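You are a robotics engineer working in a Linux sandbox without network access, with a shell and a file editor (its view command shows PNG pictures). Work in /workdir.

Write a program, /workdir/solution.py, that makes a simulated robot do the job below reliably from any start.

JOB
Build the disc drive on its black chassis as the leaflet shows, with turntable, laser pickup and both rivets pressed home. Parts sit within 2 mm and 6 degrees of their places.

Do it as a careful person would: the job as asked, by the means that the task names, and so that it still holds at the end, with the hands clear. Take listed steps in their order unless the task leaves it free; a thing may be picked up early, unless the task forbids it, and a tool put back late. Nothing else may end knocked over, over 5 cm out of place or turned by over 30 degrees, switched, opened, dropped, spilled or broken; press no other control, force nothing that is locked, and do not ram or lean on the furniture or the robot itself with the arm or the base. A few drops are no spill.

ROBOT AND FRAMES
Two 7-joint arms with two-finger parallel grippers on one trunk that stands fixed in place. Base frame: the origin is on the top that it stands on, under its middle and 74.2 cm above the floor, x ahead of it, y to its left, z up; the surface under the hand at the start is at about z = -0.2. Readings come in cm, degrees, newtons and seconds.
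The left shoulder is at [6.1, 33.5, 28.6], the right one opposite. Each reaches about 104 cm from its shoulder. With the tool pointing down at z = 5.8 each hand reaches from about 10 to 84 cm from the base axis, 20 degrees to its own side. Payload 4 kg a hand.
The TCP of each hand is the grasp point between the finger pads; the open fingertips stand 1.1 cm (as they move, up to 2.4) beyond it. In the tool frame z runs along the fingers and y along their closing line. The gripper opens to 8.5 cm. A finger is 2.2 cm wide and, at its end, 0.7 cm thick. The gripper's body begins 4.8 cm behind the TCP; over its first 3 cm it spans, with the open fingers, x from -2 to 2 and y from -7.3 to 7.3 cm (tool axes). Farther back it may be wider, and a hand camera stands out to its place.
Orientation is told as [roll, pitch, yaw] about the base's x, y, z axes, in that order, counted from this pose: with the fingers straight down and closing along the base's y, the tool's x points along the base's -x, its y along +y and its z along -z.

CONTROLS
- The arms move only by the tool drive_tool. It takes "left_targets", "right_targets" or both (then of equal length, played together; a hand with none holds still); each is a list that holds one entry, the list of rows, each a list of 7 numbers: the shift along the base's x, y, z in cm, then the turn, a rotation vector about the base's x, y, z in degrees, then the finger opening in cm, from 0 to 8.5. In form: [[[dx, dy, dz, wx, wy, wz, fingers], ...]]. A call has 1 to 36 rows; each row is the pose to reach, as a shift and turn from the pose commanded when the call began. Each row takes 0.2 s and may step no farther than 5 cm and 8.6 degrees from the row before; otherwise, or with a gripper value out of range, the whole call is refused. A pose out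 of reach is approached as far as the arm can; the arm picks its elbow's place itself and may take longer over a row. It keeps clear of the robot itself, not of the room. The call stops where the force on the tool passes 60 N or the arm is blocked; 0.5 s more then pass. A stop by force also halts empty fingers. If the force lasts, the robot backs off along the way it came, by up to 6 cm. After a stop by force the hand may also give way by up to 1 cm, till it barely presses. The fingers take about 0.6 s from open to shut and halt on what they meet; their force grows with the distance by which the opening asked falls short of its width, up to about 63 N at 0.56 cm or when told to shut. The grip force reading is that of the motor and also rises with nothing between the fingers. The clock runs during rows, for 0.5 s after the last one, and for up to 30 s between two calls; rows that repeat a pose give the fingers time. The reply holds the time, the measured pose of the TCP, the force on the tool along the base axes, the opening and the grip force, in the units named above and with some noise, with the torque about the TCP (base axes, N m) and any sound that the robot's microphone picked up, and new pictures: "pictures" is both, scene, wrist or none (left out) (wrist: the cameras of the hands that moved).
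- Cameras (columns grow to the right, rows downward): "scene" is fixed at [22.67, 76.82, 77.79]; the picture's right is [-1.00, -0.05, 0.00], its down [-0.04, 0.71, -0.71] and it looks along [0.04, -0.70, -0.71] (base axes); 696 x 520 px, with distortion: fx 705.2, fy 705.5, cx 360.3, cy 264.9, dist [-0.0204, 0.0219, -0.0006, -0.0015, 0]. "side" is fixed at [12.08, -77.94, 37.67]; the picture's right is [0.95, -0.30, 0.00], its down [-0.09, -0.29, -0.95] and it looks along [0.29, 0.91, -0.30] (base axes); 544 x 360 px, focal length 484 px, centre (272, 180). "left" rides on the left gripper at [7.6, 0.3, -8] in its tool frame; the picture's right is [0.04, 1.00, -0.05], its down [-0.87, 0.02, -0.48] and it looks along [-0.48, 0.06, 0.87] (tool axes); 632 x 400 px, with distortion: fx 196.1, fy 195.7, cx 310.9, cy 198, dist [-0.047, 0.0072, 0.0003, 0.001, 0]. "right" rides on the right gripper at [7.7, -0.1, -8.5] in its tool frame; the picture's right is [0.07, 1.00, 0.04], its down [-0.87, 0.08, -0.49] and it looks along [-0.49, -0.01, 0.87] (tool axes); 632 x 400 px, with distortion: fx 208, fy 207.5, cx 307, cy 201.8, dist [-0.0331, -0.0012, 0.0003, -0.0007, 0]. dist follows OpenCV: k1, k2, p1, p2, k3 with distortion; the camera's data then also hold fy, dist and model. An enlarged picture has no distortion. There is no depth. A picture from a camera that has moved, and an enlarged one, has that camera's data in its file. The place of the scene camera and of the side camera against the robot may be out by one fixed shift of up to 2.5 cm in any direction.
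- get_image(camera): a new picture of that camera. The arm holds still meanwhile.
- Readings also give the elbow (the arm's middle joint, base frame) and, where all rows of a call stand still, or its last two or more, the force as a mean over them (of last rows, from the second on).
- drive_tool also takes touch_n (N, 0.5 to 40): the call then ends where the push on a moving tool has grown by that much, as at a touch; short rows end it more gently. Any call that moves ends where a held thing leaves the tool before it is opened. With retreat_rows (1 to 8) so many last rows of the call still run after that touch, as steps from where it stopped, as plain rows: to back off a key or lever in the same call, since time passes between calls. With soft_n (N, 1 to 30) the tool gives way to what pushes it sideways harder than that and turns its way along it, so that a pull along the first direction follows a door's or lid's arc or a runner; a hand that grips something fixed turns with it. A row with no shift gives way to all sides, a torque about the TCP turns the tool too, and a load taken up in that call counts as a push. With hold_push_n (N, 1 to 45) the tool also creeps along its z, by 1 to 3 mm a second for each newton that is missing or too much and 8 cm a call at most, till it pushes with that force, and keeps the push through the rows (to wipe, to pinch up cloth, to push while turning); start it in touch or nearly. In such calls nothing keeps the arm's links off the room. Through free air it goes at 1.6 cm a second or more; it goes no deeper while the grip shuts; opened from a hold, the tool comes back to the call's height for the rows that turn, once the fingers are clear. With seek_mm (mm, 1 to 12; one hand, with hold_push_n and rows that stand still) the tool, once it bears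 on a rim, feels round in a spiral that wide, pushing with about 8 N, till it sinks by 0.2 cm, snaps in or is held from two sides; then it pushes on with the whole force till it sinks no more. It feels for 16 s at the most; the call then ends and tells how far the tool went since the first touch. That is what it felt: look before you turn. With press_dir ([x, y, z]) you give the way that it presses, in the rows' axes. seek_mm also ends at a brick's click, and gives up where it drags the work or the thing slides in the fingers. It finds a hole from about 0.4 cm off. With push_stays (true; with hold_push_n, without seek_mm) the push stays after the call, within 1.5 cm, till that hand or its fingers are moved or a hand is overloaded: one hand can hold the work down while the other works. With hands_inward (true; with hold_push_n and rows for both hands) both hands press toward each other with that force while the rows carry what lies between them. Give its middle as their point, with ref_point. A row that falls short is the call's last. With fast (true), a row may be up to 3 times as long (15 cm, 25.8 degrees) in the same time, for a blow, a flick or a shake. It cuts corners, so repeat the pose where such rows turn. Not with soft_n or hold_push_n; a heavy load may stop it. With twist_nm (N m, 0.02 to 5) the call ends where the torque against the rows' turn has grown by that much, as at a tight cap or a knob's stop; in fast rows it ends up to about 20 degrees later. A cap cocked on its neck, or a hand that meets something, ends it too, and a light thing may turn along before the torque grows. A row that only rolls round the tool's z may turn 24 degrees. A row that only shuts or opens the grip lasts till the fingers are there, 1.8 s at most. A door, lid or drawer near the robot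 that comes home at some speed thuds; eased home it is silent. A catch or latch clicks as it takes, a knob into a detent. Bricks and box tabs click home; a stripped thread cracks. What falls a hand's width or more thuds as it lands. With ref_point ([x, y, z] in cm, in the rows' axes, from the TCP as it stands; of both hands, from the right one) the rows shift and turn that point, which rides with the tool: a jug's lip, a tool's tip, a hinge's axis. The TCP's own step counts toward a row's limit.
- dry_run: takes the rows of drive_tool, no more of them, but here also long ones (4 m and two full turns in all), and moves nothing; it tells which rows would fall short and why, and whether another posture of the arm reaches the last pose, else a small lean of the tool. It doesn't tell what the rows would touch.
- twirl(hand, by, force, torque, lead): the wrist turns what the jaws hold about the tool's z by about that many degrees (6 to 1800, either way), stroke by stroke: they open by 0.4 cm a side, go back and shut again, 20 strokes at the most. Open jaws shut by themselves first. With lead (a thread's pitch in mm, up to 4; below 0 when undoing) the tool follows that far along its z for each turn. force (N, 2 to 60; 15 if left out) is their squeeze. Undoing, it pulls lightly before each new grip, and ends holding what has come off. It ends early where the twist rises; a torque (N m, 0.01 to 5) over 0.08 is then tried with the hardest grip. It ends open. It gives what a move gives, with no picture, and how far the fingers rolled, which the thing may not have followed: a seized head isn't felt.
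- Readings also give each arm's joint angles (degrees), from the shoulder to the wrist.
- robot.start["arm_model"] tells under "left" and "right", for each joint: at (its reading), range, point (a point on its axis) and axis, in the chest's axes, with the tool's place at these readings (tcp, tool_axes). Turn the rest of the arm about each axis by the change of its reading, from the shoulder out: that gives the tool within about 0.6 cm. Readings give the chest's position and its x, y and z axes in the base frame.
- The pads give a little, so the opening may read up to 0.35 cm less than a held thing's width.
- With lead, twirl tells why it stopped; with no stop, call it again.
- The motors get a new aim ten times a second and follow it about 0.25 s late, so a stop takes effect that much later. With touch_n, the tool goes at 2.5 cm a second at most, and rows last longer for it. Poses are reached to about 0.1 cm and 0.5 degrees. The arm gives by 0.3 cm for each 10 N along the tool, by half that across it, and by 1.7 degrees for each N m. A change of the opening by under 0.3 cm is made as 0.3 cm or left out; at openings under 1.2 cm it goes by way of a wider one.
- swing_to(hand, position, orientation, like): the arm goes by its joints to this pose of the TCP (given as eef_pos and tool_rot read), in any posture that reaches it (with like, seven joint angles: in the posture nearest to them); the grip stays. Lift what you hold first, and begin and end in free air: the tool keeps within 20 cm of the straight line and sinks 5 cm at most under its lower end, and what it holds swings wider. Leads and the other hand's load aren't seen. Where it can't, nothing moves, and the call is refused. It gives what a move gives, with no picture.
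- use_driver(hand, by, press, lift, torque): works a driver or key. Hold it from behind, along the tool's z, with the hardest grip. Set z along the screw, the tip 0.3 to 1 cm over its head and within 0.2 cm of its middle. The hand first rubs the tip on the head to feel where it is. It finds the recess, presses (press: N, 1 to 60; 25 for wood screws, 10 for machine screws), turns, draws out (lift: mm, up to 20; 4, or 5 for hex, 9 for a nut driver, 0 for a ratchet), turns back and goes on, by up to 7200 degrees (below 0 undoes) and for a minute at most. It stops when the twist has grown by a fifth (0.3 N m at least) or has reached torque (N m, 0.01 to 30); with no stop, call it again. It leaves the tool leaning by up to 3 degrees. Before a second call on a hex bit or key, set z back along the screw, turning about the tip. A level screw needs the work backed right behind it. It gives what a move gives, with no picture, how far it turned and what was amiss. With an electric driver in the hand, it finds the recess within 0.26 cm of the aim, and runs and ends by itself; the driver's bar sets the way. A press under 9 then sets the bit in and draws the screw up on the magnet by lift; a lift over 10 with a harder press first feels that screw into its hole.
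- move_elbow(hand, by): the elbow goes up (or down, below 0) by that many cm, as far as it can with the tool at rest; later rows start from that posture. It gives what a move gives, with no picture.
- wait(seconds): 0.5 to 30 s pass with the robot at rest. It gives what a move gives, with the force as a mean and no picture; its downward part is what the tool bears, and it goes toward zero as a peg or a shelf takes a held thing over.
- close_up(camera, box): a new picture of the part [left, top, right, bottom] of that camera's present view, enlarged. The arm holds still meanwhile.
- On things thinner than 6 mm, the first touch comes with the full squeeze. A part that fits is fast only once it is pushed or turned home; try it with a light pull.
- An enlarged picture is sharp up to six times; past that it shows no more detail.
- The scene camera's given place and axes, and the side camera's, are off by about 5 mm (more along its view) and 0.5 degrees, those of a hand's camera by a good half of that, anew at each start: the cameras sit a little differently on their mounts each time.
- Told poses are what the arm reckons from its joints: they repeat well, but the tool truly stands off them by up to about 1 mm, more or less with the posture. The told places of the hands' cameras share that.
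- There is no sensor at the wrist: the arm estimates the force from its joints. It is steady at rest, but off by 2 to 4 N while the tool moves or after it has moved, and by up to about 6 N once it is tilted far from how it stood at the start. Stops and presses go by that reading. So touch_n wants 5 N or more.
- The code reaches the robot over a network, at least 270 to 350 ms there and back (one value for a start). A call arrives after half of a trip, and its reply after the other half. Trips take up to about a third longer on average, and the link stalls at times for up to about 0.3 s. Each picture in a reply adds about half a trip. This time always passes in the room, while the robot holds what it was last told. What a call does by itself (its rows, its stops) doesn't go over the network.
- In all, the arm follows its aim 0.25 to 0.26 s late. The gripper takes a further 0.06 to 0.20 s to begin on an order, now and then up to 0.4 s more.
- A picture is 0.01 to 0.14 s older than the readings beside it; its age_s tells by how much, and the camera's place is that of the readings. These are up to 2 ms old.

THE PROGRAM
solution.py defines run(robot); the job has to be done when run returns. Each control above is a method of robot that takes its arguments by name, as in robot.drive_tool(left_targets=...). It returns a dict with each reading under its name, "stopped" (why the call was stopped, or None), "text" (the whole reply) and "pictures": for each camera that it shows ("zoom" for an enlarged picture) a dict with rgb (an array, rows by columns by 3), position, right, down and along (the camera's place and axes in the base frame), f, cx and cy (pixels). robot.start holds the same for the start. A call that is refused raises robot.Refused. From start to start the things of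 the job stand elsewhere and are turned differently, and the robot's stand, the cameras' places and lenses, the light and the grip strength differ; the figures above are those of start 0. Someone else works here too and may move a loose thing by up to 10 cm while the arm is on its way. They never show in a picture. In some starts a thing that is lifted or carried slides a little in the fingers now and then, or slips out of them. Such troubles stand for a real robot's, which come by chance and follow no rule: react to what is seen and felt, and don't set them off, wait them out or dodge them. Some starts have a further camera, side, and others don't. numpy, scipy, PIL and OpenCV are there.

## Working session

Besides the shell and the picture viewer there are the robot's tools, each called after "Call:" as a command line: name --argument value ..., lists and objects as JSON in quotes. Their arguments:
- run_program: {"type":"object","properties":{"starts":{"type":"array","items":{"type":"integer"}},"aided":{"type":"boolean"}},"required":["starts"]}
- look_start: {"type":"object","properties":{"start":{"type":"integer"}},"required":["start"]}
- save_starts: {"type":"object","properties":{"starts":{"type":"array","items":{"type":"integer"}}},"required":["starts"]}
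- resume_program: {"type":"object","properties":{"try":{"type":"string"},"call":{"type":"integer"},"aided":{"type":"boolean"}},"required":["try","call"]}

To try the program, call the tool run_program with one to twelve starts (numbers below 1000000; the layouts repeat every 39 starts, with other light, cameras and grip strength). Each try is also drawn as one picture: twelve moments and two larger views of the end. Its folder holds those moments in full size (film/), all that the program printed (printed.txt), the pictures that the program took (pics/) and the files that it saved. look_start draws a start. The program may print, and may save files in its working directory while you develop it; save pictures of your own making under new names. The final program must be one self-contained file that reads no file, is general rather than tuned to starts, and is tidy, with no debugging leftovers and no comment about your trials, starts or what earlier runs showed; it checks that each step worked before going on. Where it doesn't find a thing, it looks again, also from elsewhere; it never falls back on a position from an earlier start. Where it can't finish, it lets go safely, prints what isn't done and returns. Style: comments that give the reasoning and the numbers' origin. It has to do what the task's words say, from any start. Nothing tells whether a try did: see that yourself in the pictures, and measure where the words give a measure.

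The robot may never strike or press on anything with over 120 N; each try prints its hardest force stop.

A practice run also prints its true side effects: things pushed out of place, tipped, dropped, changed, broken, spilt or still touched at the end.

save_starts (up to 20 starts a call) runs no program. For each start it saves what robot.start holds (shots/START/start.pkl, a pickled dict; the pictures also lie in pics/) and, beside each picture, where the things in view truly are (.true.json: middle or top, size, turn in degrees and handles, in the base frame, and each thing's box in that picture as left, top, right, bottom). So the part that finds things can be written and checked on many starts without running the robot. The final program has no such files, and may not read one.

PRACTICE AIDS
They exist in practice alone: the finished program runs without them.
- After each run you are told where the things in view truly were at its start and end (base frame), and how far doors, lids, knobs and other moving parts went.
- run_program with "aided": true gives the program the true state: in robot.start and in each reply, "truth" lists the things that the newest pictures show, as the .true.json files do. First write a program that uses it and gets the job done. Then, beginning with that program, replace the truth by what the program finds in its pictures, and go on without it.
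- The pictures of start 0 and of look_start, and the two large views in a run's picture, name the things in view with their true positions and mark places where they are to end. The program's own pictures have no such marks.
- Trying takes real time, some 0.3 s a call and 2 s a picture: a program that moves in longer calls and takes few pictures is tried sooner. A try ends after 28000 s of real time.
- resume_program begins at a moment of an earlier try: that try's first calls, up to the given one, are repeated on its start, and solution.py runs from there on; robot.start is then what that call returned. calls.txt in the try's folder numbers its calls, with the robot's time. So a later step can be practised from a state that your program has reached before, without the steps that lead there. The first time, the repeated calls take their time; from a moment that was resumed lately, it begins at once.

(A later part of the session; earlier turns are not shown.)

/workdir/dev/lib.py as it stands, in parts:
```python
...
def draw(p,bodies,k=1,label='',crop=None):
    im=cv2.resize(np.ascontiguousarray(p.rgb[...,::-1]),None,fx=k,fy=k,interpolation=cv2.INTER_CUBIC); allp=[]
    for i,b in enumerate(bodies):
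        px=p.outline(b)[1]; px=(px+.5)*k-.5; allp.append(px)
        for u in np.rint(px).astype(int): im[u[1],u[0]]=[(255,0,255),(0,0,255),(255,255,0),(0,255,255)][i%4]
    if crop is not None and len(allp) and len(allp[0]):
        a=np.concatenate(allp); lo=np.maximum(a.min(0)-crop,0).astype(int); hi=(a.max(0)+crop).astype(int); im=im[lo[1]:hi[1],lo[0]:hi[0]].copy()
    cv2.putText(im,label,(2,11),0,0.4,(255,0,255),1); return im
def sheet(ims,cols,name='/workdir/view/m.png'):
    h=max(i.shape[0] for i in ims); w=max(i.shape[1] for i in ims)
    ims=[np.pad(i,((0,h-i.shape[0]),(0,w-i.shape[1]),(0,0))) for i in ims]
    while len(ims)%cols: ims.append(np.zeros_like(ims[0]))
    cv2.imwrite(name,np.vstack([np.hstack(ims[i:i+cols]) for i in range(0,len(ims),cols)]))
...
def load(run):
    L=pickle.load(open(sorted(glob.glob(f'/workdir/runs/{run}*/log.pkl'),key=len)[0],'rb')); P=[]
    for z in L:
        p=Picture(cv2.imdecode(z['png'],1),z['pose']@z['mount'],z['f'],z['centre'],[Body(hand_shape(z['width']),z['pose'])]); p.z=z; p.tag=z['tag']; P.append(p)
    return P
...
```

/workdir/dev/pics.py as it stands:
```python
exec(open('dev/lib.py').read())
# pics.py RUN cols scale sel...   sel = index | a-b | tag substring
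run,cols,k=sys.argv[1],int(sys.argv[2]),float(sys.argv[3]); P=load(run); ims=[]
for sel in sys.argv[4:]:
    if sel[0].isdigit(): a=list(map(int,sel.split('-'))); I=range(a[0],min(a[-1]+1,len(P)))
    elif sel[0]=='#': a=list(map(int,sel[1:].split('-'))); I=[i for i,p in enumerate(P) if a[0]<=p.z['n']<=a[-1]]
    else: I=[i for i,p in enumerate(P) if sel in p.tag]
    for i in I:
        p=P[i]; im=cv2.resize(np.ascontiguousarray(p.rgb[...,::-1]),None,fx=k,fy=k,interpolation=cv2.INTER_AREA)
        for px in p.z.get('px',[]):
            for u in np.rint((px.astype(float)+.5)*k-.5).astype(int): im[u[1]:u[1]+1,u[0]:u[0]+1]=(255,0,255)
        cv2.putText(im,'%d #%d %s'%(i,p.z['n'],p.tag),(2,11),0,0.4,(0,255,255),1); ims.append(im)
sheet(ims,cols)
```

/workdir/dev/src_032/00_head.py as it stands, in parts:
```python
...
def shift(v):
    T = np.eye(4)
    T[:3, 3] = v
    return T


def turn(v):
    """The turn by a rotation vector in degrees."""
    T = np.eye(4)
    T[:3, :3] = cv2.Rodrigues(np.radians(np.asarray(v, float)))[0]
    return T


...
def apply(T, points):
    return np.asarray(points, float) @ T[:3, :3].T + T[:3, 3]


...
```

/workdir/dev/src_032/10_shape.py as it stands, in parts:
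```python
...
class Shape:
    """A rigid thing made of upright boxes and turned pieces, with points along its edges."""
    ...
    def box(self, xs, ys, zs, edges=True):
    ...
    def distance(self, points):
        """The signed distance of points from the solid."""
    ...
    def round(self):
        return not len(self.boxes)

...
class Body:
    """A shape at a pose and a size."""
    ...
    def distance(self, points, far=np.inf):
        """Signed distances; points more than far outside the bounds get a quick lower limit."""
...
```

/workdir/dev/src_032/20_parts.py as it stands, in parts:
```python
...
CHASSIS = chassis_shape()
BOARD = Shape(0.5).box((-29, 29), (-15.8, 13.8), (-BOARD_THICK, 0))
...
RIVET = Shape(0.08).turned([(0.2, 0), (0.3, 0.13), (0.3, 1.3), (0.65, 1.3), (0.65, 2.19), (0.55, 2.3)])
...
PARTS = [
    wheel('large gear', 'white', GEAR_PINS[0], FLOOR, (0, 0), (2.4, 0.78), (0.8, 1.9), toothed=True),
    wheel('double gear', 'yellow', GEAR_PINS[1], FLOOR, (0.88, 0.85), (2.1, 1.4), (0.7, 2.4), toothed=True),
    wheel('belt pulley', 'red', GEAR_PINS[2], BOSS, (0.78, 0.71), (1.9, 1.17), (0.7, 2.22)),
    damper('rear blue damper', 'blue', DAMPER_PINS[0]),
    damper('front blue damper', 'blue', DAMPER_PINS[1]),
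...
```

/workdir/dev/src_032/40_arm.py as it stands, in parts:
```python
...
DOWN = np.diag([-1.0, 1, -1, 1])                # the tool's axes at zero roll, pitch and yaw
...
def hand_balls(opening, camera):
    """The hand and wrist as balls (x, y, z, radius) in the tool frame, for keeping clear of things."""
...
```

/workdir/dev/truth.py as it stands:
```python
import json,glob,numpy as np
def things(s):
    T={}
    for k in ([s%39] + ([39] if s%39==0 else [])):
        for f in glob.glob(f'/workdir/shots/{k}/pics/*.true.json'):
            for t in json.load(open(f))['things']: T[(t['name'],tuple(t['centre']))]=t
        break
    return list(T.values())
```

```bash
cd /workdir && cat > /tmp/b.py <<'E'
exec(open('dev/lib.py').read())
P=load('033_start201')
pose=shift([35.3,-15.46,.45])@turn(-91.19*Z)
bl=Body(Shape(0.1).box((-11.55, -2.5), (-14.25, -11.4), (0, 1.7)),pose,1.0); ch=Body(CHASSIS,pose,1.0)
ims=[]
for i in (130,131,132):
    p=P[i]; ims.append(draw(p,[bl,ch],2))
for i,p in enumerate(P):
    if p.z['n'] in (361,): ims.append(draw(p,[bl,ch],2))
sheet(ims,2)
def at(v,side):
    T=shift(v[:3]); T[:3,:3]=Rotation.from_euler('xyz',v[3:6],degrees=True).as_matrix(); T=T@DOWN
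    m=[p for p in P if p.z['side']==side][-1].z['mount']
    B=hand_balls(v[6],m); c=apply(T,B[:,:3])
    th={'block':bl,'chassis':ch,'rivet':Body(RIVET,*P[131].z['bodies'][0]),'board':Body(BOARD,pose)}
    for part in PARTS[:12]: th[part.name]=Body(part.shape,pose@shift(part.seat))
    for name,b in th.items():
        d=b.distance(c)-B[:,3]
        if d.min()<1.5: print(name,[(B[i].round(1).tolist(),round(d[i],2)) for i in np.argsort(d)[:2]])
at([26.59,-11.45,3.74,14.9,1.9,126.4,1.78],'right'); print()
at([26.66,-11.43,4.11,14.9,1.7,126.1,1.78],'right'); print()
at([26.33,-12.49,3.41,-0.1,-15.6,126.8,1.78],'left')
E
OMP_NUM_THREADS=1 python /tmp/b.py; dev/span 033_start201 419 424 260;  dev/span 033_start201 524 529 260; grep -a "#422 \|#527 \|#362 " runs/033_start201/log.txt
```

```text
block [([-1.1, 1.6, 2.4, 0.0], np.float64(0.26)), ([-0.7, 1.2, 2.0, 0.4], np.float64(0.46))]
chassis [([1.1, -1.6, 2.4, 0.0], np.float64(0.02)), ([0.7, -1.2, 2.0, 0.4], np.float64(0.15))]
rivet [([-1.1, 0.9, 2.4, 0.0], np.float64(0.17)), ([-0.2, 1.2, 2.0, 0.4], np.float64(0.28))]
board [([-1.1, -1.6, 2.4, 0.0], np.float64(0.53)), ([1.1, -1.6, 2.4, 0.0], np.float64(0.6))]
large gear [([0.3, -1.8, 0.3, 0.6], np.float64(1.33)), ([0.3, -1.8, 1.0, 0.6], np.float64(1.41))]
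clamp bridge [([1.4, -1.6, -2.1, 0.7], np.float64(1.26)), ([1.4, 1.6, -2.1, 0.7], np.float64(1.95))]

block [([-1.1, 1.6, 2.4, 0.0], np.float64(0.32)), ([-0.7, 1.2, 2.0, 0.4], np.float64(0.57))]
chassis [([1.1, -1.6, 2.4, 0.0], np.float64(0.17)), ([0.7, -1.2, 2.0, 0.4], np.float64(0.35))]
rivet [([-1.1, 0.9, 2.4, 0.0], np.float64(0.38)), ([-0.2, 1.2, 2.0, 0.4], np.float64(0.52))]
board [([-1.1, -1.6, 2.4, 0.0], np.float64(0.9)), ([1.1, -1.6, 2.4, 0.0], np.float64(0.97))]
large gear [([0.3, -1.8, 1.0, 0.6], np.float64(1.35)), ([0.3, -1.8, 0.3, 0.6], np.float64(1.41))]
clamp bridge [([1.4, -1.6, -2.1, 0.7], np.float64(1.2)), ([1.4, 1.6, -2.1, 0.7], np.float64(1.91))]

block [([-1.1, 1.6, 2.4, 0.0], np.float64(0.06)), ([-0.7, 1.2, 2.0, 0.4], np.float64(0.25))]
chassis [([1.4, -1.6, -2.1, 0.7], np.float64(0.1)), ([1.1, -1.6, 2.4, 0.0], np.float64(0.2))]
rivet [([-1.1, -0.9, 2.4, 0.0], np.float64(0.24)), ([-0.2, -1.2, 2.0, 0.4], np.float64(0.26))]
board [([1.1, 1.6, 2.4, 0.0], np.float64(0.36)), ([1.1, 0.9, 2.4, 0.0], np.float64(0.36))]
laser pickup [([8.4, -0.6, -8.8, 3.3], np.float64(1.08)), ([1.5, -1.5, -9.7, 3.4], np.float64(5.49))]
clamp bridge [([1.4, -1.6, -2.1, 0.7], np.float64(0.22)), ([1.1, -1.5, -4.9, 1.0], np.float64(0.6))]
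  #419 r 1  [22.33 -2.07 10.45] [11.5 19.2 121.8] F [0 0.4 0.3] w 1.76 0.1  
  #420 r 3  [26.9 -11.3 5.44] [15 1.8 125.8] F [0.2 -1.1 -1.1] w 1.76 0.2  
before grip 0.71 0.91 64.87 [0 0.01 0.02 0.03 0.02 0.39]
  #422 r 8 {'touch_n': 7} [26.59 -11.45 3.74] [14.9 1.9 126.4] F [0.5 -0.5 0.8] w 1.76 0.1 TOUCH 
TROUBLE the fingers didn't get down to the rear rivet
  #423 r 1  [26.54 -11.48 3.76] [15 1.9 126.3] F [-1.8 -1.8 1.2] w 2.22 0.1  
  #424 r 3  [26.57 -11.54 6.8] [14.9 1.9 126.3] F [0 -0.3 -0.9] w 2.22 0.2  
== rear rivet 3
  #524 r 1  [22.28 -2.05 10.32] [11.5 18.9 121.9] F [-1.4 -0.3 -0.2] w 1.79 0.5  
  #525 r 3  [26.88 -11.27 5.5] [14.9 1.6 126] F [1.1 -0.5 0.8] w 1.79 0  
before grip 0.71 0.92 69.48 [0 0.02 0.03 0.04 0.03 0.16]
  #527 r 8 {'touch_n': 7} [26.66 -11.43 4.11] [14.9 1.7 126.1] F [-1 -0.8 1.1] w 1.79 0.2 TOUCH 
TROUBLE the fingers didn't get down to the rear rivet
  #528 r 1  [26.65 -11.42 4.14] [15 1.7 126] F [-1.1 0.6 0.7] w 2.3 0  
  #529 r 3  [26.57 -11.52 7.03] [15 1.7 126] F [0.3 -1.4 -0.1] w 2.3 0  
== rear rivet 9
  #362 622/977s l drive 8 {'touch_n': 7} [26.33, -12.49, 3.41] [-0.1, -15.6, 126.8] F [-3.2, -2.0, 4.1] w 1.79 0.0 q [65, 53, 3, 76, -6, 65, -7] stopped in row 8 (left hand): the force on the tool changed by as much as was asked; the commanded pose now lies on the row's line, as far along as the tool got 
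  #422 745/1146s r drive 8 {'touch_n': 7} [26.59, -11.45, 3.74] [14.9, 1.9, 126.4] F [0.5, -0.5, 0.8] w 1.76 0.1 q [38, 37, -10, 119, 8, 39, -107] stopped in row 8 (right hand): the force on the tool changed by as much as was asked; the commanded pose now lies on the row's line, as far along as the tool go 
  #527 977/1523s r drive 8 {'touch_n': 7} [26.66, -11.43, 4.11] [14.9, 1.7, 126.1] F [-1.0, -0.8, 1.1] w 1.79 0.2 q [27, 39, -24, 118, 20, 42, -120] stopped in row 8 (right hand): the force on the tool changed by as much as was asked; the commanded pose now lies on the row's line, as far along as the tool go 
```

View /workdir/view/m.png

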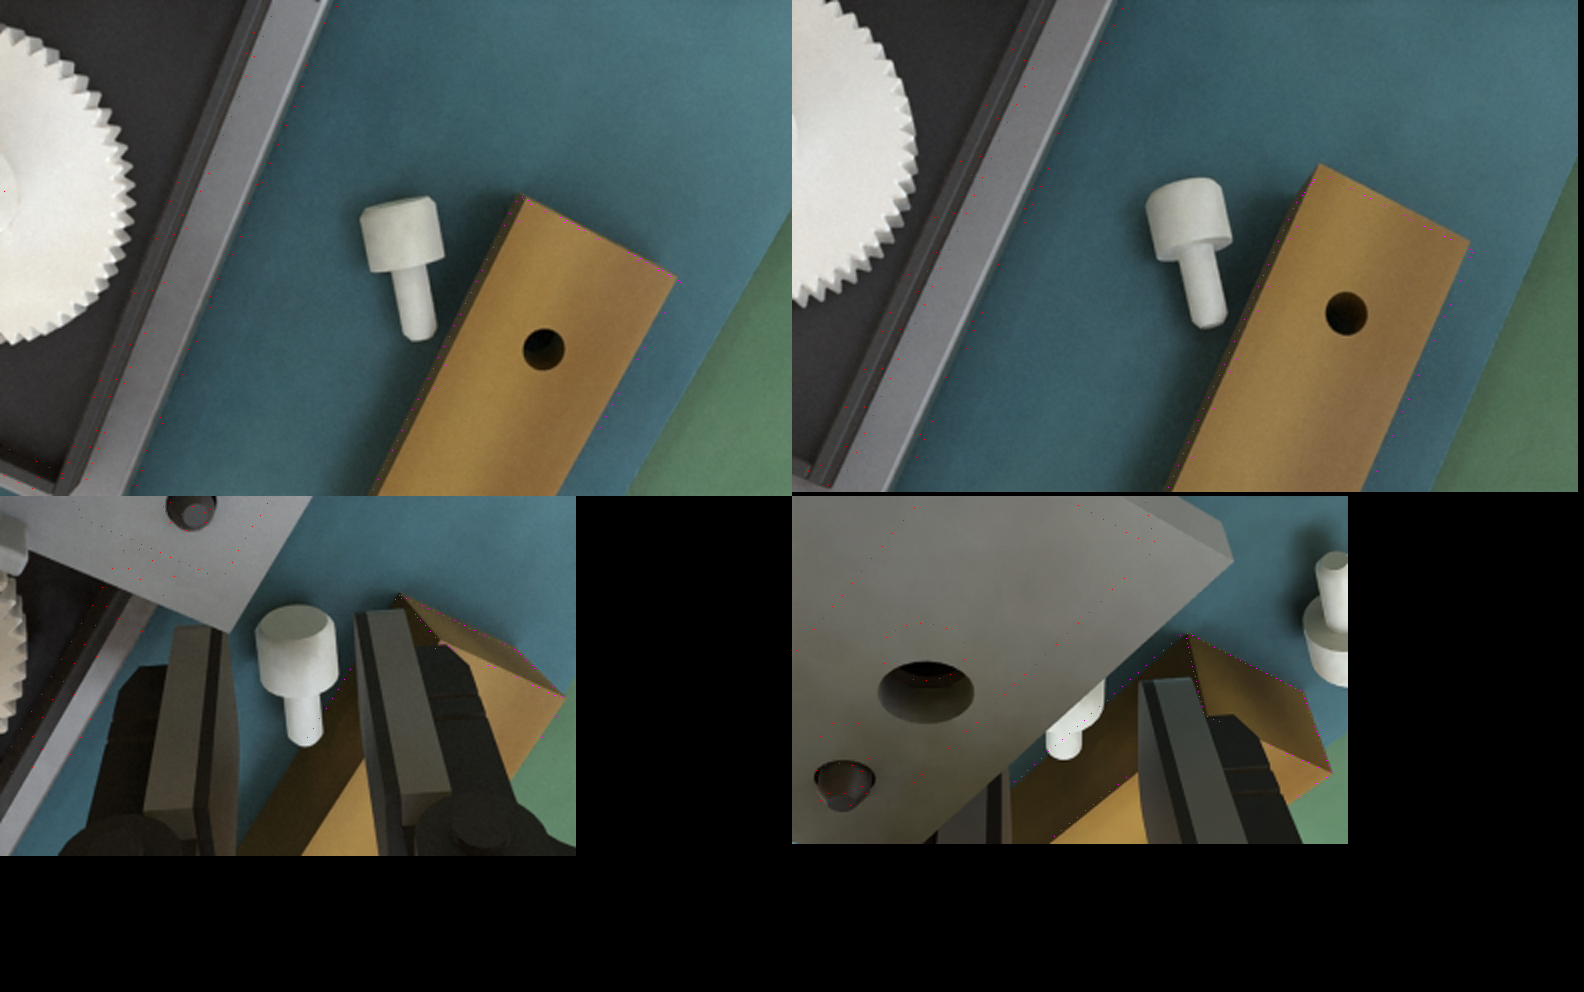

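```bash
cd /workdir; cat runs/033_start229/printed.txt; dev/seg 033_start229 'front rivet 0' 'front rivet 5' 200 | grep -v '^scan.*\[\]$' | head -150
```

```text
Trying again: the front rivet didn't stay in its seat.
Trying again: the front rivet didn't stay in its seat.
Trying again: the front rivet isn't where it was.
Trying again: the front rivet isn't where it was.
Trying again: the front rivet doesn't go in.
Trying again: the front rivet didn't stay in its seat.
Trying again: no hand can get its camera there.
Trying again: the front rivet didn't stay in its seat.
Trying again: the front rivet isn't where it was.
Trying again: the front rivet isn't where it was.
Trying again: the fingers missed the front rivet.
Stopped: the front rivet couldn't be fitted.
Not done: front rivet.
== front rivet 0
i(0.69 0.84 58.19) i(0.7 0.83 111.46) lies [29.47 -7.05 0.44] 88.25 0.94
plan True 19.5 left 16.25 71.98 0.72 #435
before grip 0.68 0.92 60.6 [0.02 0.05 0.03 0.05 -0.02 -0.06]
  #440 l [28.87 -8.21 2.59] [0.1 -16.6 64.3] F [0.8 1.9 3.5] w 2.27 0.1  
gripped 1.28 1.23 5.4
  #443 l [28.87 -8.24 2.59] [-0.1 -16.6 64.3] F [1 1.4 8.2] w 2.27 0  
gripped 1.28 1.23 20.6
h(0.54 [0.01 0.04 -0.04 0.03-0.01) h(0.53 [0.03 0.09 -0.03 1.27-0.61) h(0.63 [0 0 0 0.010) h(0.62 [0 0 0.01 00) h(0.67 [-0.01 -0.01 -0.08 1.32-0.36) hole 0.98 44.66 [-0.02 -0.19 0.09] 27.17
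  #455 l [31.86 -23.58 7.82] [0.3 72.3 69.1] F [-1.1 3.7 7.5] w 1.23 20.5  
swayed [-0.06 -0.01 0.9 -0.24 0.08 -0.04]
h(0.63 [0 0 0 0.010) h(0.64 [0 0 0.01 0.010) h(0.7 [0.01 0 -0.06 1.29-0.66) half 0.1 0.87 1.25 #455
  #457 l {'touch_n': 14} [31.88 -23.58 7.77] [0.2 72.5 68.9] F [-1.6 3.5 9.3] w 1.23 20.7  
asked 0.85 8.6
  #458 l {'touch_n': 14} [31.89 -23.64 7.66] [0.1 72.7 68.8] F [-1.7 3.4 12] w 1.23 20.6  
asked 0.74 11.3
  #459 l {'touch_n': 14} [31.83 -23.69 7.51] [-0.2 72.8 68.5] F [-0.9 2.5 12.1] w 1.23 21.3  
asked 0.59 11.4
down [-0.09 -0.12 0.59 -0.77 0.12 -0.17] entry 1.28 lift 0.54
load 11.4
load 5.9
load 3.8
behold 0.23 0.16 -20.63 [0 0 0.48 2.98 2.15 0] #464
behold 0.11 0.1 -56.46 [0 0 -0.06 -2.46 -0.88 0.01] #467
behold 0.14 0.26 -31.67 [0 0 -0.39 2.5 -7.75 -0.02] #470
TROUBLE the front rivet didn't stay in its seat #470
== front rivet 1
hint front rivet [31.69 -30.02 0.96]
scan [31.13 -25.58 -0.25] (7 True) 8s [('front rivet' [31.2 -27 6.2])]
i(0.61 0.78 37.3) i(0.62 0.75 72.1) lies [31.16 -26.94 6.41] 92.13 6.87
plan True 20.15 right 51.81 41.98 0.18 #477
before grip 0.57 0.68 27.04 [-0.05 0.08 -0.06 -0.01 0 -0.25]
  #489 r [30.3 -29.59 7.01] [-23 47.7 -128.1] F [-0.2 1.7 0] w 2.24 0  
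gripped 1.28 1.29 5.9
  #492 r [30.33 -29.6 6.79] [-23 47.7 -128.1] F [0.3 2 0.3] w 2.32 0  
gripped 1.28 1.29 7.9
h(0.56 [0.1 0.05 0 -0.050.02) h(0.6 [0.09 0.03 -0.01 -2.10.79) h(0.55 [0 0 0 00) h(0.56 [0 0 0 00) h(0.61 [0 -0.04 0.01 -2.080.3) hole 0.99 36.01 [0.02 0 -0.01] 60.86
  #502 r [31.32 -24.87 9.15] [-0.3 -42.2 -111.4] F [-2 -1.4 4.7] w 1.23 20.8  
swayed [-0.05 -0.03 0.87 -0.04 0.06 0.13]
h(0.18 [0 0 0 00) h(0.57 [0 0 0.12 00) h(0.58 [0.01 0.01 0.12 -0.52-0.18) half 0.09 0.98 0.06 #502
  #504 r {'touch_n': 14} [31.35 -24.84 8.82] [-0.3 -42.3 -111.5] F [-2.8 -1.5 10] w 1.23 20.9  
asked 0.54 11.5
  #505 r {'touch_n': 14} [31.38 -24.77 8.52] [-0.4 -42.2 -111.4] F [-1.6 -0.7 9.8] w 1.23 21  
asked 0.24 11.3
down [0.01 0.07 0.24 -0.02 0.13 0.06] entry 1.28 lift 0.18
load 11.3
load 2.1
behold 0.15 0.21 -44.09 [0 0 0.02 -2.66 10.69 0.16] #508
behold 0.16 0.19 -42.8 [0 0 -0.12 10.45 0.9 -0.02] #510
behold 0.13 0.19 -56 [0 0 0.88 1.93 -0.88 -0.01] #512
TROUBLE the front rivet didn't stay in its seat #512
== front rivet 2
hint front rivet [46.72 3.57 -1.14]
hint front rivet [32.44 19.65 -1.14]
hint front rivet [18.38 15.78 -1.14]
hint front rivet [41.73 -14.45 1.36]
hint front rivet [29.07 -15.8 1.06]
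scan [31.41 -7.3 -0.25] (12 True) 6s [('front rivet' [32.3 -19 2.9])]
i(0 0 0.0) TROUBLE the front rivet isn't where it was #547
== front rivet 3
hint front rivet [29.78 -23.23 0.96]
scan [32.29 -19.04 -0.25] (7 True) 8s [('front rivet' [32.4 -19.3 4])]
i(0.39 0.66 8.68) TROUBLE the front rivet isn't where it was #552
== front rivet 4
hint front rivet [28.96 -15.85 0.96]
hint front rivet [39.27 -18.58 0.96]
scan [32.4 -19.3 -0.25] (13 True) 23s [('front rivet' [32.3 -24.6 6.3])]
i(0.64 0.79 45.11) i(0.64 0.79 89.44) lies [32.35 -24.64 6.28] 90.52 6.77
plan True 24.34 left 72.52 17.98 0.72 #562
before grip 0.61 0.69 19.19 [-0.03 -0.15 -0.09 0.02 -0.01 0.19]
  #572 l [33.17 -22.61 7.63] [-0.3 72.5 68] F [-0.6 1.3 2.9] w 2.27 0  
gripped 1.28 1.29 21.0
h(0.4 [-0.18 -0.06 0 0.02-0.01) h(0.39 [-0.18 -0.06 -0.03 1.12-0.42) h(0.38 [0 0 0 00) h(0.36 [0 0 -0.01 00) h(0.44 [0.07 -0.04 -0.06 -1.74-0.11) hole 0.97 37.23 [0 -0.02 0.01] 49.53
  #583 l [29.83 -25.2 8.59] [-0.2 -18.2 -13] F [-1.5 2.4 7.3] w 1.23 20.9  
swayed [-0.04 -0.03 1.02 -0.37 -0.02 0]
h(0.46 [0 0 0 00) h(0.38 [0 0 0.15 00) h(0.54 [0.02 -0.01 0.2 -1.52-8.26) half 0.2 1.18 8.49 #583
h(0.34 [0 0 0 00) h(0.33 [0 0 -0.01 00) h(0.47 [-0.07 0.01 -0.13 1.377) hole 0.97 36.44 [0 0 0] 50.11
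  #590 l [30.02 -25.17 8.7] [-0.1 -17 -13.1] F [-0.2 2 3.4] w 1.23 20.7 TOUCH 
swayed [0 -0.04 1.16 -0.17 -0.14 -0.06]
h(0.46 [0 0 0 00.01) h(0.52 [0 0 0.03 00) h(0.57 [-0.03 0.02 0.07 0.08-0.74) half 0.05 1.15 0.94 #590
h(0.37 [0 0 0 00) h(0.39 [0 0 -0.02 00) h(0.48 [-0.04 0.01 -0.05 0.833.23) hole 0.97 34.85 [0 0.01 0] 48.54
  #598 l [29.99 -25.18 8.85] [-0.3 -19.4 -12.8] F [0 1 3.3] w 1.23 20.4 TOUCH 
swayed [0.03 -0.08 1.41 0.02 0.05 0.19]
h(0.54 [0 0 0 00) h(0.56 [0 0 0.01 00) h(0.61 [-0.01 0 0 0.180.66) half 0.07 1.4 0.69 #598
  #600 l PUSH [29.4 -25.08 8.07] [-0.7 -20 -10.1] F [0.5 -1.5 8] w 1.23 20.4  {'the left tool went since the first touch': [-0.57 0.08 -0.8]}
h(0.13 [0 0 0 00) h(0.43 [0 0 0.91 00) h(0.51 [0.16 -0.05 0.87 -4.37-19.79) sought 0.54 1.51 0.39
TROUBLE the front rivet doesn't go in #602
  #606 l [32.65 -6.25 2.78] [-3.6 39.7 26.4] F [-0.4 3.2 6.6] w 1.23 21.4  
```

```bash
cd /workdir && OMP_NUM_THREADS=1 python dev/pics.py 033_start229 4 1.3 '#450-464' '#498-508'; dev/span 033_start229 448 466 220; dev/span 033_start229 498 509 220;  dev/seg 033_start229 'front rivet 5' 'zz' 200 | grep -v '^scan.*\[\]$\|^hint' | head -150
```

```text
  #448 l move_ 1 {'by': 6.065594612223684} [31.36 -19.58 10.66] [-2 49.8 66.3] F [-2.8 2 0.6] w 1.23 20.8  
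  #449 l 6  [31.94 -23.52 9.51] [-0.4 72.3 68.4] F [-2.1 2.8 1] w 1.23 21.4  
in hand 0.63 0.65 27.56 [0 0 0 0.01 0 0]
in hand 0.62 0.65 26.48 [0 0 0.01 0 0 0]
in hand 0.67 0.71 34.16 [-0.01 -0.01 -0.08 1.32 -0.36 0]
chassis 0.62 126.63 [-0.01 -0.18 0.06 0.01 0 -0.03]
hole 0.98 44.66 [-0.02 -0.19 0.09] 27.17
  #453 l 2  [31.88 -23.52 8.45] [-0.4 72.1 68.4] F [-1.9 3.3 1.8] w 1.23 20.4  
  #454 l 1  [31.94 -23.57 8.43] [0.8 71.9 69.6] F [-2.1 3.1 0.7] w 1.23 21.1  
  #455 l 36 {'touch_n': 7} [31.86 -23.58 7.82] [0.3 72.3 69.1] F [-1.1 3.7 7.5] w 1.23 20.5  
swayed [-0.06 -0.01 0.9 -0.24 0.08 -0.04]
in hand 0.63 0.66 27.07 [0 0 0 0.01 0 0]
in hand 0.64 0.66 27.82 [0 0 0.01 0.01 0 0]
in hand 0.7 0.7 34.45 [0.01 0 -0.06 1.29 -0.66 0]
half 0.1 0.87 1.25
  #457 l 2 {'touch_n': 14} [31.88 -23.58 7.77] [0.2 72.5 68.9] F [-1.6 3.5 9.3] w 1.23 20.7  
asked 0.85 8.6
  #458 l 3 {'touch_n': 14} [31.89 -23.64 7.66] [0.1 72.7 68.8] F [-1.7 3.4 12] w 1.23 20.6  
asked 0.74 11.3
  #459 l 2 {'touch_n': 14} [31.83 -23.69 7.51] [-0.2 72.8 68.5] F [-0.9 2.5 12.1] w 1.23 21.3  
asked 0.59 11.4
down [-0.09 -0.12 0.59 -0.77 0.12 -0.17] entry 1.28 lift 0.54
load 11.4
  #460 l 4  [31.83 -23.67 7.55] [0.2 72.3 69] F [-0.2 1.2 6.6] w 1.23 20.8  
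load 5.9
  #461 l 2  [31.88 -23.64 7.66] [0.5 72.1 69.3] F [-1.1 2.2 4.5] w 1.23 20.7  
load 3.8
  #462 l 2  [31.92 -23.55 7.71] [0.6 72.1 69.4] F [-2.1 2 3.5] w 1.23 20.5  
  #463 l 1  [31.93 -23.55 7.69] [0.7 72.1 69.4] F [-1.4 3.1 2] w 2.27 0  
  #464 l 3  [31.97 -23.46 11.07] [0.7 72 69.4] F [-1 2.6 -0.7] w 2.27 0.1  
behold 0.23 0.16 -20.63 [0 0 0.48 2.98 2.15 0]
  #466 l 10  [33.5 -20.98 13.39] [22.2 6.2 89.4] F [-0.5 1.8 -0.7] w 8.51 0.1  
  #501 r 2  [31.36 -24.85 9.88] [-0.3 -42 -111.5] F [-2.9 -1.2 -1.5] w 1.29 6.7  
  #502 r 36 {'touch_n': 7} [31.32 -24.87 9.15] [-0.3 -42.2 -111.4] F [-2 -1.4 4.7] w 1.23 20.8  
swayed [-0.05 -0.03 0.87 -0.04 0.06 0.13]
in hand 0.18 0.28 -39.4 [0 0 0 0 0 0]
in hand 0.57 0.64 20.69 [0 0 0.12 0 0 0]
in hand 0.58 0.66 22.29 [0.01 0.01 0.12 -0.52 -0.18 0]
half 0.09 0.98 0.06
  #504 r 4 {'touch_n': 14} [31.35 -24.84 8.82] [-0.3 -42.3 -111.5] F [-2.8 -1.5 10] w 1.23 20.9  
asked 0.54 11.5
  #505 r 3 {'touch_n': 14} [31.38 -24.77 8.52] [-0.4 -42.2 -111.4] F [-1.6 -0.7 9.8] w 1.23 21  
asked 0.24 11.3
down [0.01 0.07 0.24 -0.02 0.13 0.06] entry 1.28 lift 0.18
load 11.3
  #506 r 4  [31.38 -24.8 8.63] [-0.4 -42.1 -111.4] F [-1.2 -1.9 0.6] w 1.23 20.4  
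load 2.1
  #507 r 1  [31.38 -24.81 8.53] [-0.4 -42.2 -111.4] F [-1.7 -1.7 -2.3] w 2.24 0  
  #508 r 3  [31.33 -24.83 11.89] [-0.3 -42 -111.4] F [-2.7 -2.5 -2.5] w 2.24 0  
behold 0.15 0.21 -44.09 [0 0 0.02 -2.66 10.69 0.16]
== front rivet 5
scan [41.45 2.76 -0.25] (14 False) 2s [('front rivet' [32.8 -6.3 0.5])]
i(0.64 0.7 35.52) i(0.65 0.82 98.84) lies [32.75 -6.27 0.44] 87.27 0.94
plan True 20.58 left 15.27 72.05 0.72 #618
before grip 0.64 0.87 52.06 [-0.01 -0.03 0 -0.04 0.06 0.12]
  #623 l [34.01 -5.59 2.55] [-0.1 -15.3 -150.1] F [-1.5 1.2 4] w 2.32 0  
gripped 1.28 1.29 20.4
h(0.44 [-0.07 -0.06 -0.03 -0.030.06) h(0.51 [-0.09 -0.08 0.04 -1.362.36) h(0.64 [0 0 0 0.010) h(0.64 [0 0 0 0.010) h(0.71 [0.02 0.03 -0.04 1.71-0.89) hole 0.97 37.93 [-0.14 -0.07 0.06] 27.22
  #637 l [32 -23.61 7.97] [0.1 72.2 65.2] F [-2.1 2.5 6.1] w 1.23 20.8  
swayed [-0.03 -0.01 0.9 -0.11 -0.02 -0.13]
h(0.6 [0 0 0 0.010) h(0.6 [0 0 0 0.010) h(0.69 [0.02 0.03 -0.04 1.65-0.85) half 0.06 0.87 1.76 #637
  #639 l {'touch_n': 14} [32.03 -23.63 7.91] [-0.1 72.4 65] F [-2.1 2.8 8.4] w 1.23 21  
asked 0.84 6.5
  #640 l {'touch_n': 14} [32.03 -23.7 7.81] [-0.2 72.6 64.9] F [-2.4 3.3 11.7] w 1.23 20.2  
asked 0.74 9.8
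  #641 l {'touch_n': 14} [31.98 -23.73 7.67] [-0.5 72.8 64.6] F [-2.3 1.6 12.1] w 1.23 20.7  
asked 0.6 10.2
down [-0.05 -0.13 0.6 -0.73 0.07 -0.15] entry 1.28 lift 0.54
load 10.2
load 4.9
load 3.4
behold 0.21 0.19 -20.72 [0 0 0.53 3.51 4.04 -0.01] #645
behold 0.11 0.16 -38.65 [0 0 -0.26 -8.18 -3.65 0.07] #648
behold 0.17 0.36 -23.09 [0 0 -0.5 -4.22 -8.36 -0.01] #651
TROUBLE the front rivet didn't stay in its seat #651
== front rivet 6
scan [31.14 -25.5 -0.25] (7 True) 10s [('front rivet' [31.6 -26.7 6.2])]
i(0.69 0.83 51.74) i(0.73 0.84 125.78) lies [31.57 -26.75 6.24] 91.43 6.71
plan False 13.18 left 1.43 0 0 #658
before grip 0.72 0.86 57.92 [-0.01 0.04 -0.01 0.01 0 -0.17]
  #663 l [31.09 -26.87 8.13] [1.3 -0.1 10.8] F [0.9 1.5 2.2] w 3.25 0  
gripped 2.27 2.24 19.6
h(0.68 [-0.05 -0.02 0.05 0.020) h(0.76 [-0.14 -0.03 0.15 1.78-2.68)   #668 l [32 -6.72 2.37] [0.1 0.2 29.9] F [1 1.5 3.4] w 2.24 20.2  
i(0.7 0.86 54.21) i(0.6 0.74 71.03) lies [32.43 -6.47 0.42] 89.33 0.92
plan True 24.01 left 11.33 78.07 0.36 #673
before grip 0.77 0.9 72.64 [-0.06 0.03 0 0.02 0.01 0.31]
  #680 l [33.27 -7.89 2.53] [0 -11.4 120.4] F [0.2 2.6 4.3] w 2.27 0.2  
gripped 1.28 1.29 5.6
  #683 l [33.13 -7.93 2.54] [0.1 -11.2 120.2] F [-3 2.6 8.3] w 2.35 0.1  
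gripped 1.28 1.23 20.7
h(0.56 [0.17 0.12 0 0.010) h(0.58 [0.18 0.1 0.02 0.250.15) h(0.56 [0 0 0 0.010) h(0.56 [0 0 0 0.010) h(0.58 [-0.01 -0.01 -0.01 0.110.41) hole 0.98 41.26 [0.01 0 0] 32.05
  #695 l [29.25 -25.05 8.18] [0.2 78.5 170.4] F [0.4 2.4 7] w 1.23 21  
swayed [-0.03 0 0.94 -0.04 -0.23 0.04]
h(0.57 [0 0 0 0.010) h(0.57 [0 0 0 0.010) h(0.57 [0.01 0 -0.03 0.210.43) half 0.04 0.96 0.26 #695
  #697 l {'touch_n': 14} [29.34 -25.11 8.08] [0.9 78.7 171.1] F [0.3 3 10.2] w 1.29 20.5  
asked 0.84 7.7
  #698 l {'touch_n': 14} [29.41 -25.14 7.65] [1.1 78.9 171.4] F [0.7 2.1 11.3] w 1.23 20.4  
asked 0.41 8.8
down [0.13 -0.09 0.41 -0.28 -0.59 0.16] entry 1.28 lift 0.36
load 8.8
load 4.5
load 2.0
behold 0.31 0.01 -5.29 [0 0 0.75 2.91 -4.72 -0.01] #702
TROUBLE no hand can get its camera there #702
== front rivet 7
i(0.57 0.72 27.77) i(0.71 0.84 117.08) lies [32.6 -25.12 6.27] 89.94 6.77
plan True 36.14 right 53.94 35.84 0.72 #710
before grip 0.65 0.67 30.59 [-0.16 0.01 -0.04 0 0 -0.04]
  #718 r [34.41 -24.56 8.04] [0.1 -53.9 -164.9] F [1.1 -2.4 -1.8] w 1.79 0  
gripped 1.28 1.29 7.7
h(0.51 [-0.06 -0.01 -0.02 00.01) h(0.52 [-0.2 -0.05 -0.02 -0.050.21) h(0.52 [0 0 0 00) h(0.53 [0 0 0.05 00) h(0.55 [0.01 -0.02 0.06 -0.42-0.35) hole 0 0 [0 0 0] 2.89
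  #730 r [31.64 -27.08 8.39] [-0.4 36.3 -69.1] F [1.3 -0.3 4.3] w 1.23 20.8  
swayed [-0.09 -0.01 0.91 0.14 0.06 -0.03]
h(0.58 [0 0 0 -0.01-0.01) h(0.59 [0 0 0.07 -0.01-0.01) h(0.62 [0.02 -0.04 0.02 -1.62-0.78) half 0.11 0.9 0.14 #730
  #732 r {'touch_n': 14} [31.69 -27.11 8.27] [-0.5 36.5 -69] F [0.1 0.3 8.6] w 1.23 20.9  
asked 0.79 10.0
  #733 r {'touch_n': 14} [31.71 -27.08 8.23] [-0.4 36.5 -69] F [1.4 -0.9 14.2] w 1.23 20.8  
asked 0.75 15.6
  #734 r {'touch_n': 14} [31.71 -27.08 8.22] [-0.3 36.6 -69] F [1.3 -0.8 19.7] w 1.23 21  
asked 0.74 21.1
down [-0.02 -0.01 0.74 0.44 0.1 0.01] entry 1.28 lift 0.54
load 21.1
load 3.2
behold 0.63 0.81 42.59 [0 -0.01 1.11 0.21 -1.8 0] #737
behold 0.53 0.58 18.67 [0.01 -0.02 1.21 1 -0.44 0] #739
behold 0.62 0.72 38.1 [0.01 -0.01 1.31 -1.01 0.4 0] #741
TROUBLE the front rivet didn't stay in its seat #741
== front rivet 8
scan [31.41 -7.3 -0.25] (12 True) 6s [('front rivet' [32.3 -19.1 2.9])]
i(0 0 0.0) TROUBLE the front rivet isn't where it was #775
== front rivet 9
scan [32.27 -19.07 -0.25] (7 True) 7s [('front rivet' [29.6 -24.5 1.6])]
i(0 0 0.0) TROUBLE the front rivet isn't where it was #780
== front rivet 10
scan [29.63 -24.53 -0.25] (7 True) 11s [('front rivet' [31.1 -25.4 6.7])]
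i(0.71 0.79 48.63) i(0.67 0.76 84.69) lies [31.08 -25.44 6.54] 3.12 6.53
plan True 9.85 right 20.75 18.16 0.18 #787
before grip 0.66 0.74 46.33 [-0.05 -0.09 -0.02 -0.01 0 -0.01]
  #794 r [30.9 -25.52 9.38] [1.7 -20.6 -118.7] F [-0.2 -1.1 -1.8] w 2.27 0  
gripped 1.28 1.29 4.9
  #797 r [30.88 -25.5 9.17] [1.7 -20.5 -118.7] F [-1.3 -1.7 -0.1] w 2.32 0  
gripped 1.28 0.84 0.0
  #800 r [30.94 -25.49 8.91] [1.7 -20.5 -118.7] F [-0.7 -0.5 -0.2] w 2.24 0  
gripped 1.28 0.48 0.1
  #803 r [30.92 -25.5 8.59] [1.7 -20.6 -118.7] F [-1.8 -1.6 -0.4] w 2.27 0.2  
TROUBLE the fingers missed the front rivet #803
```

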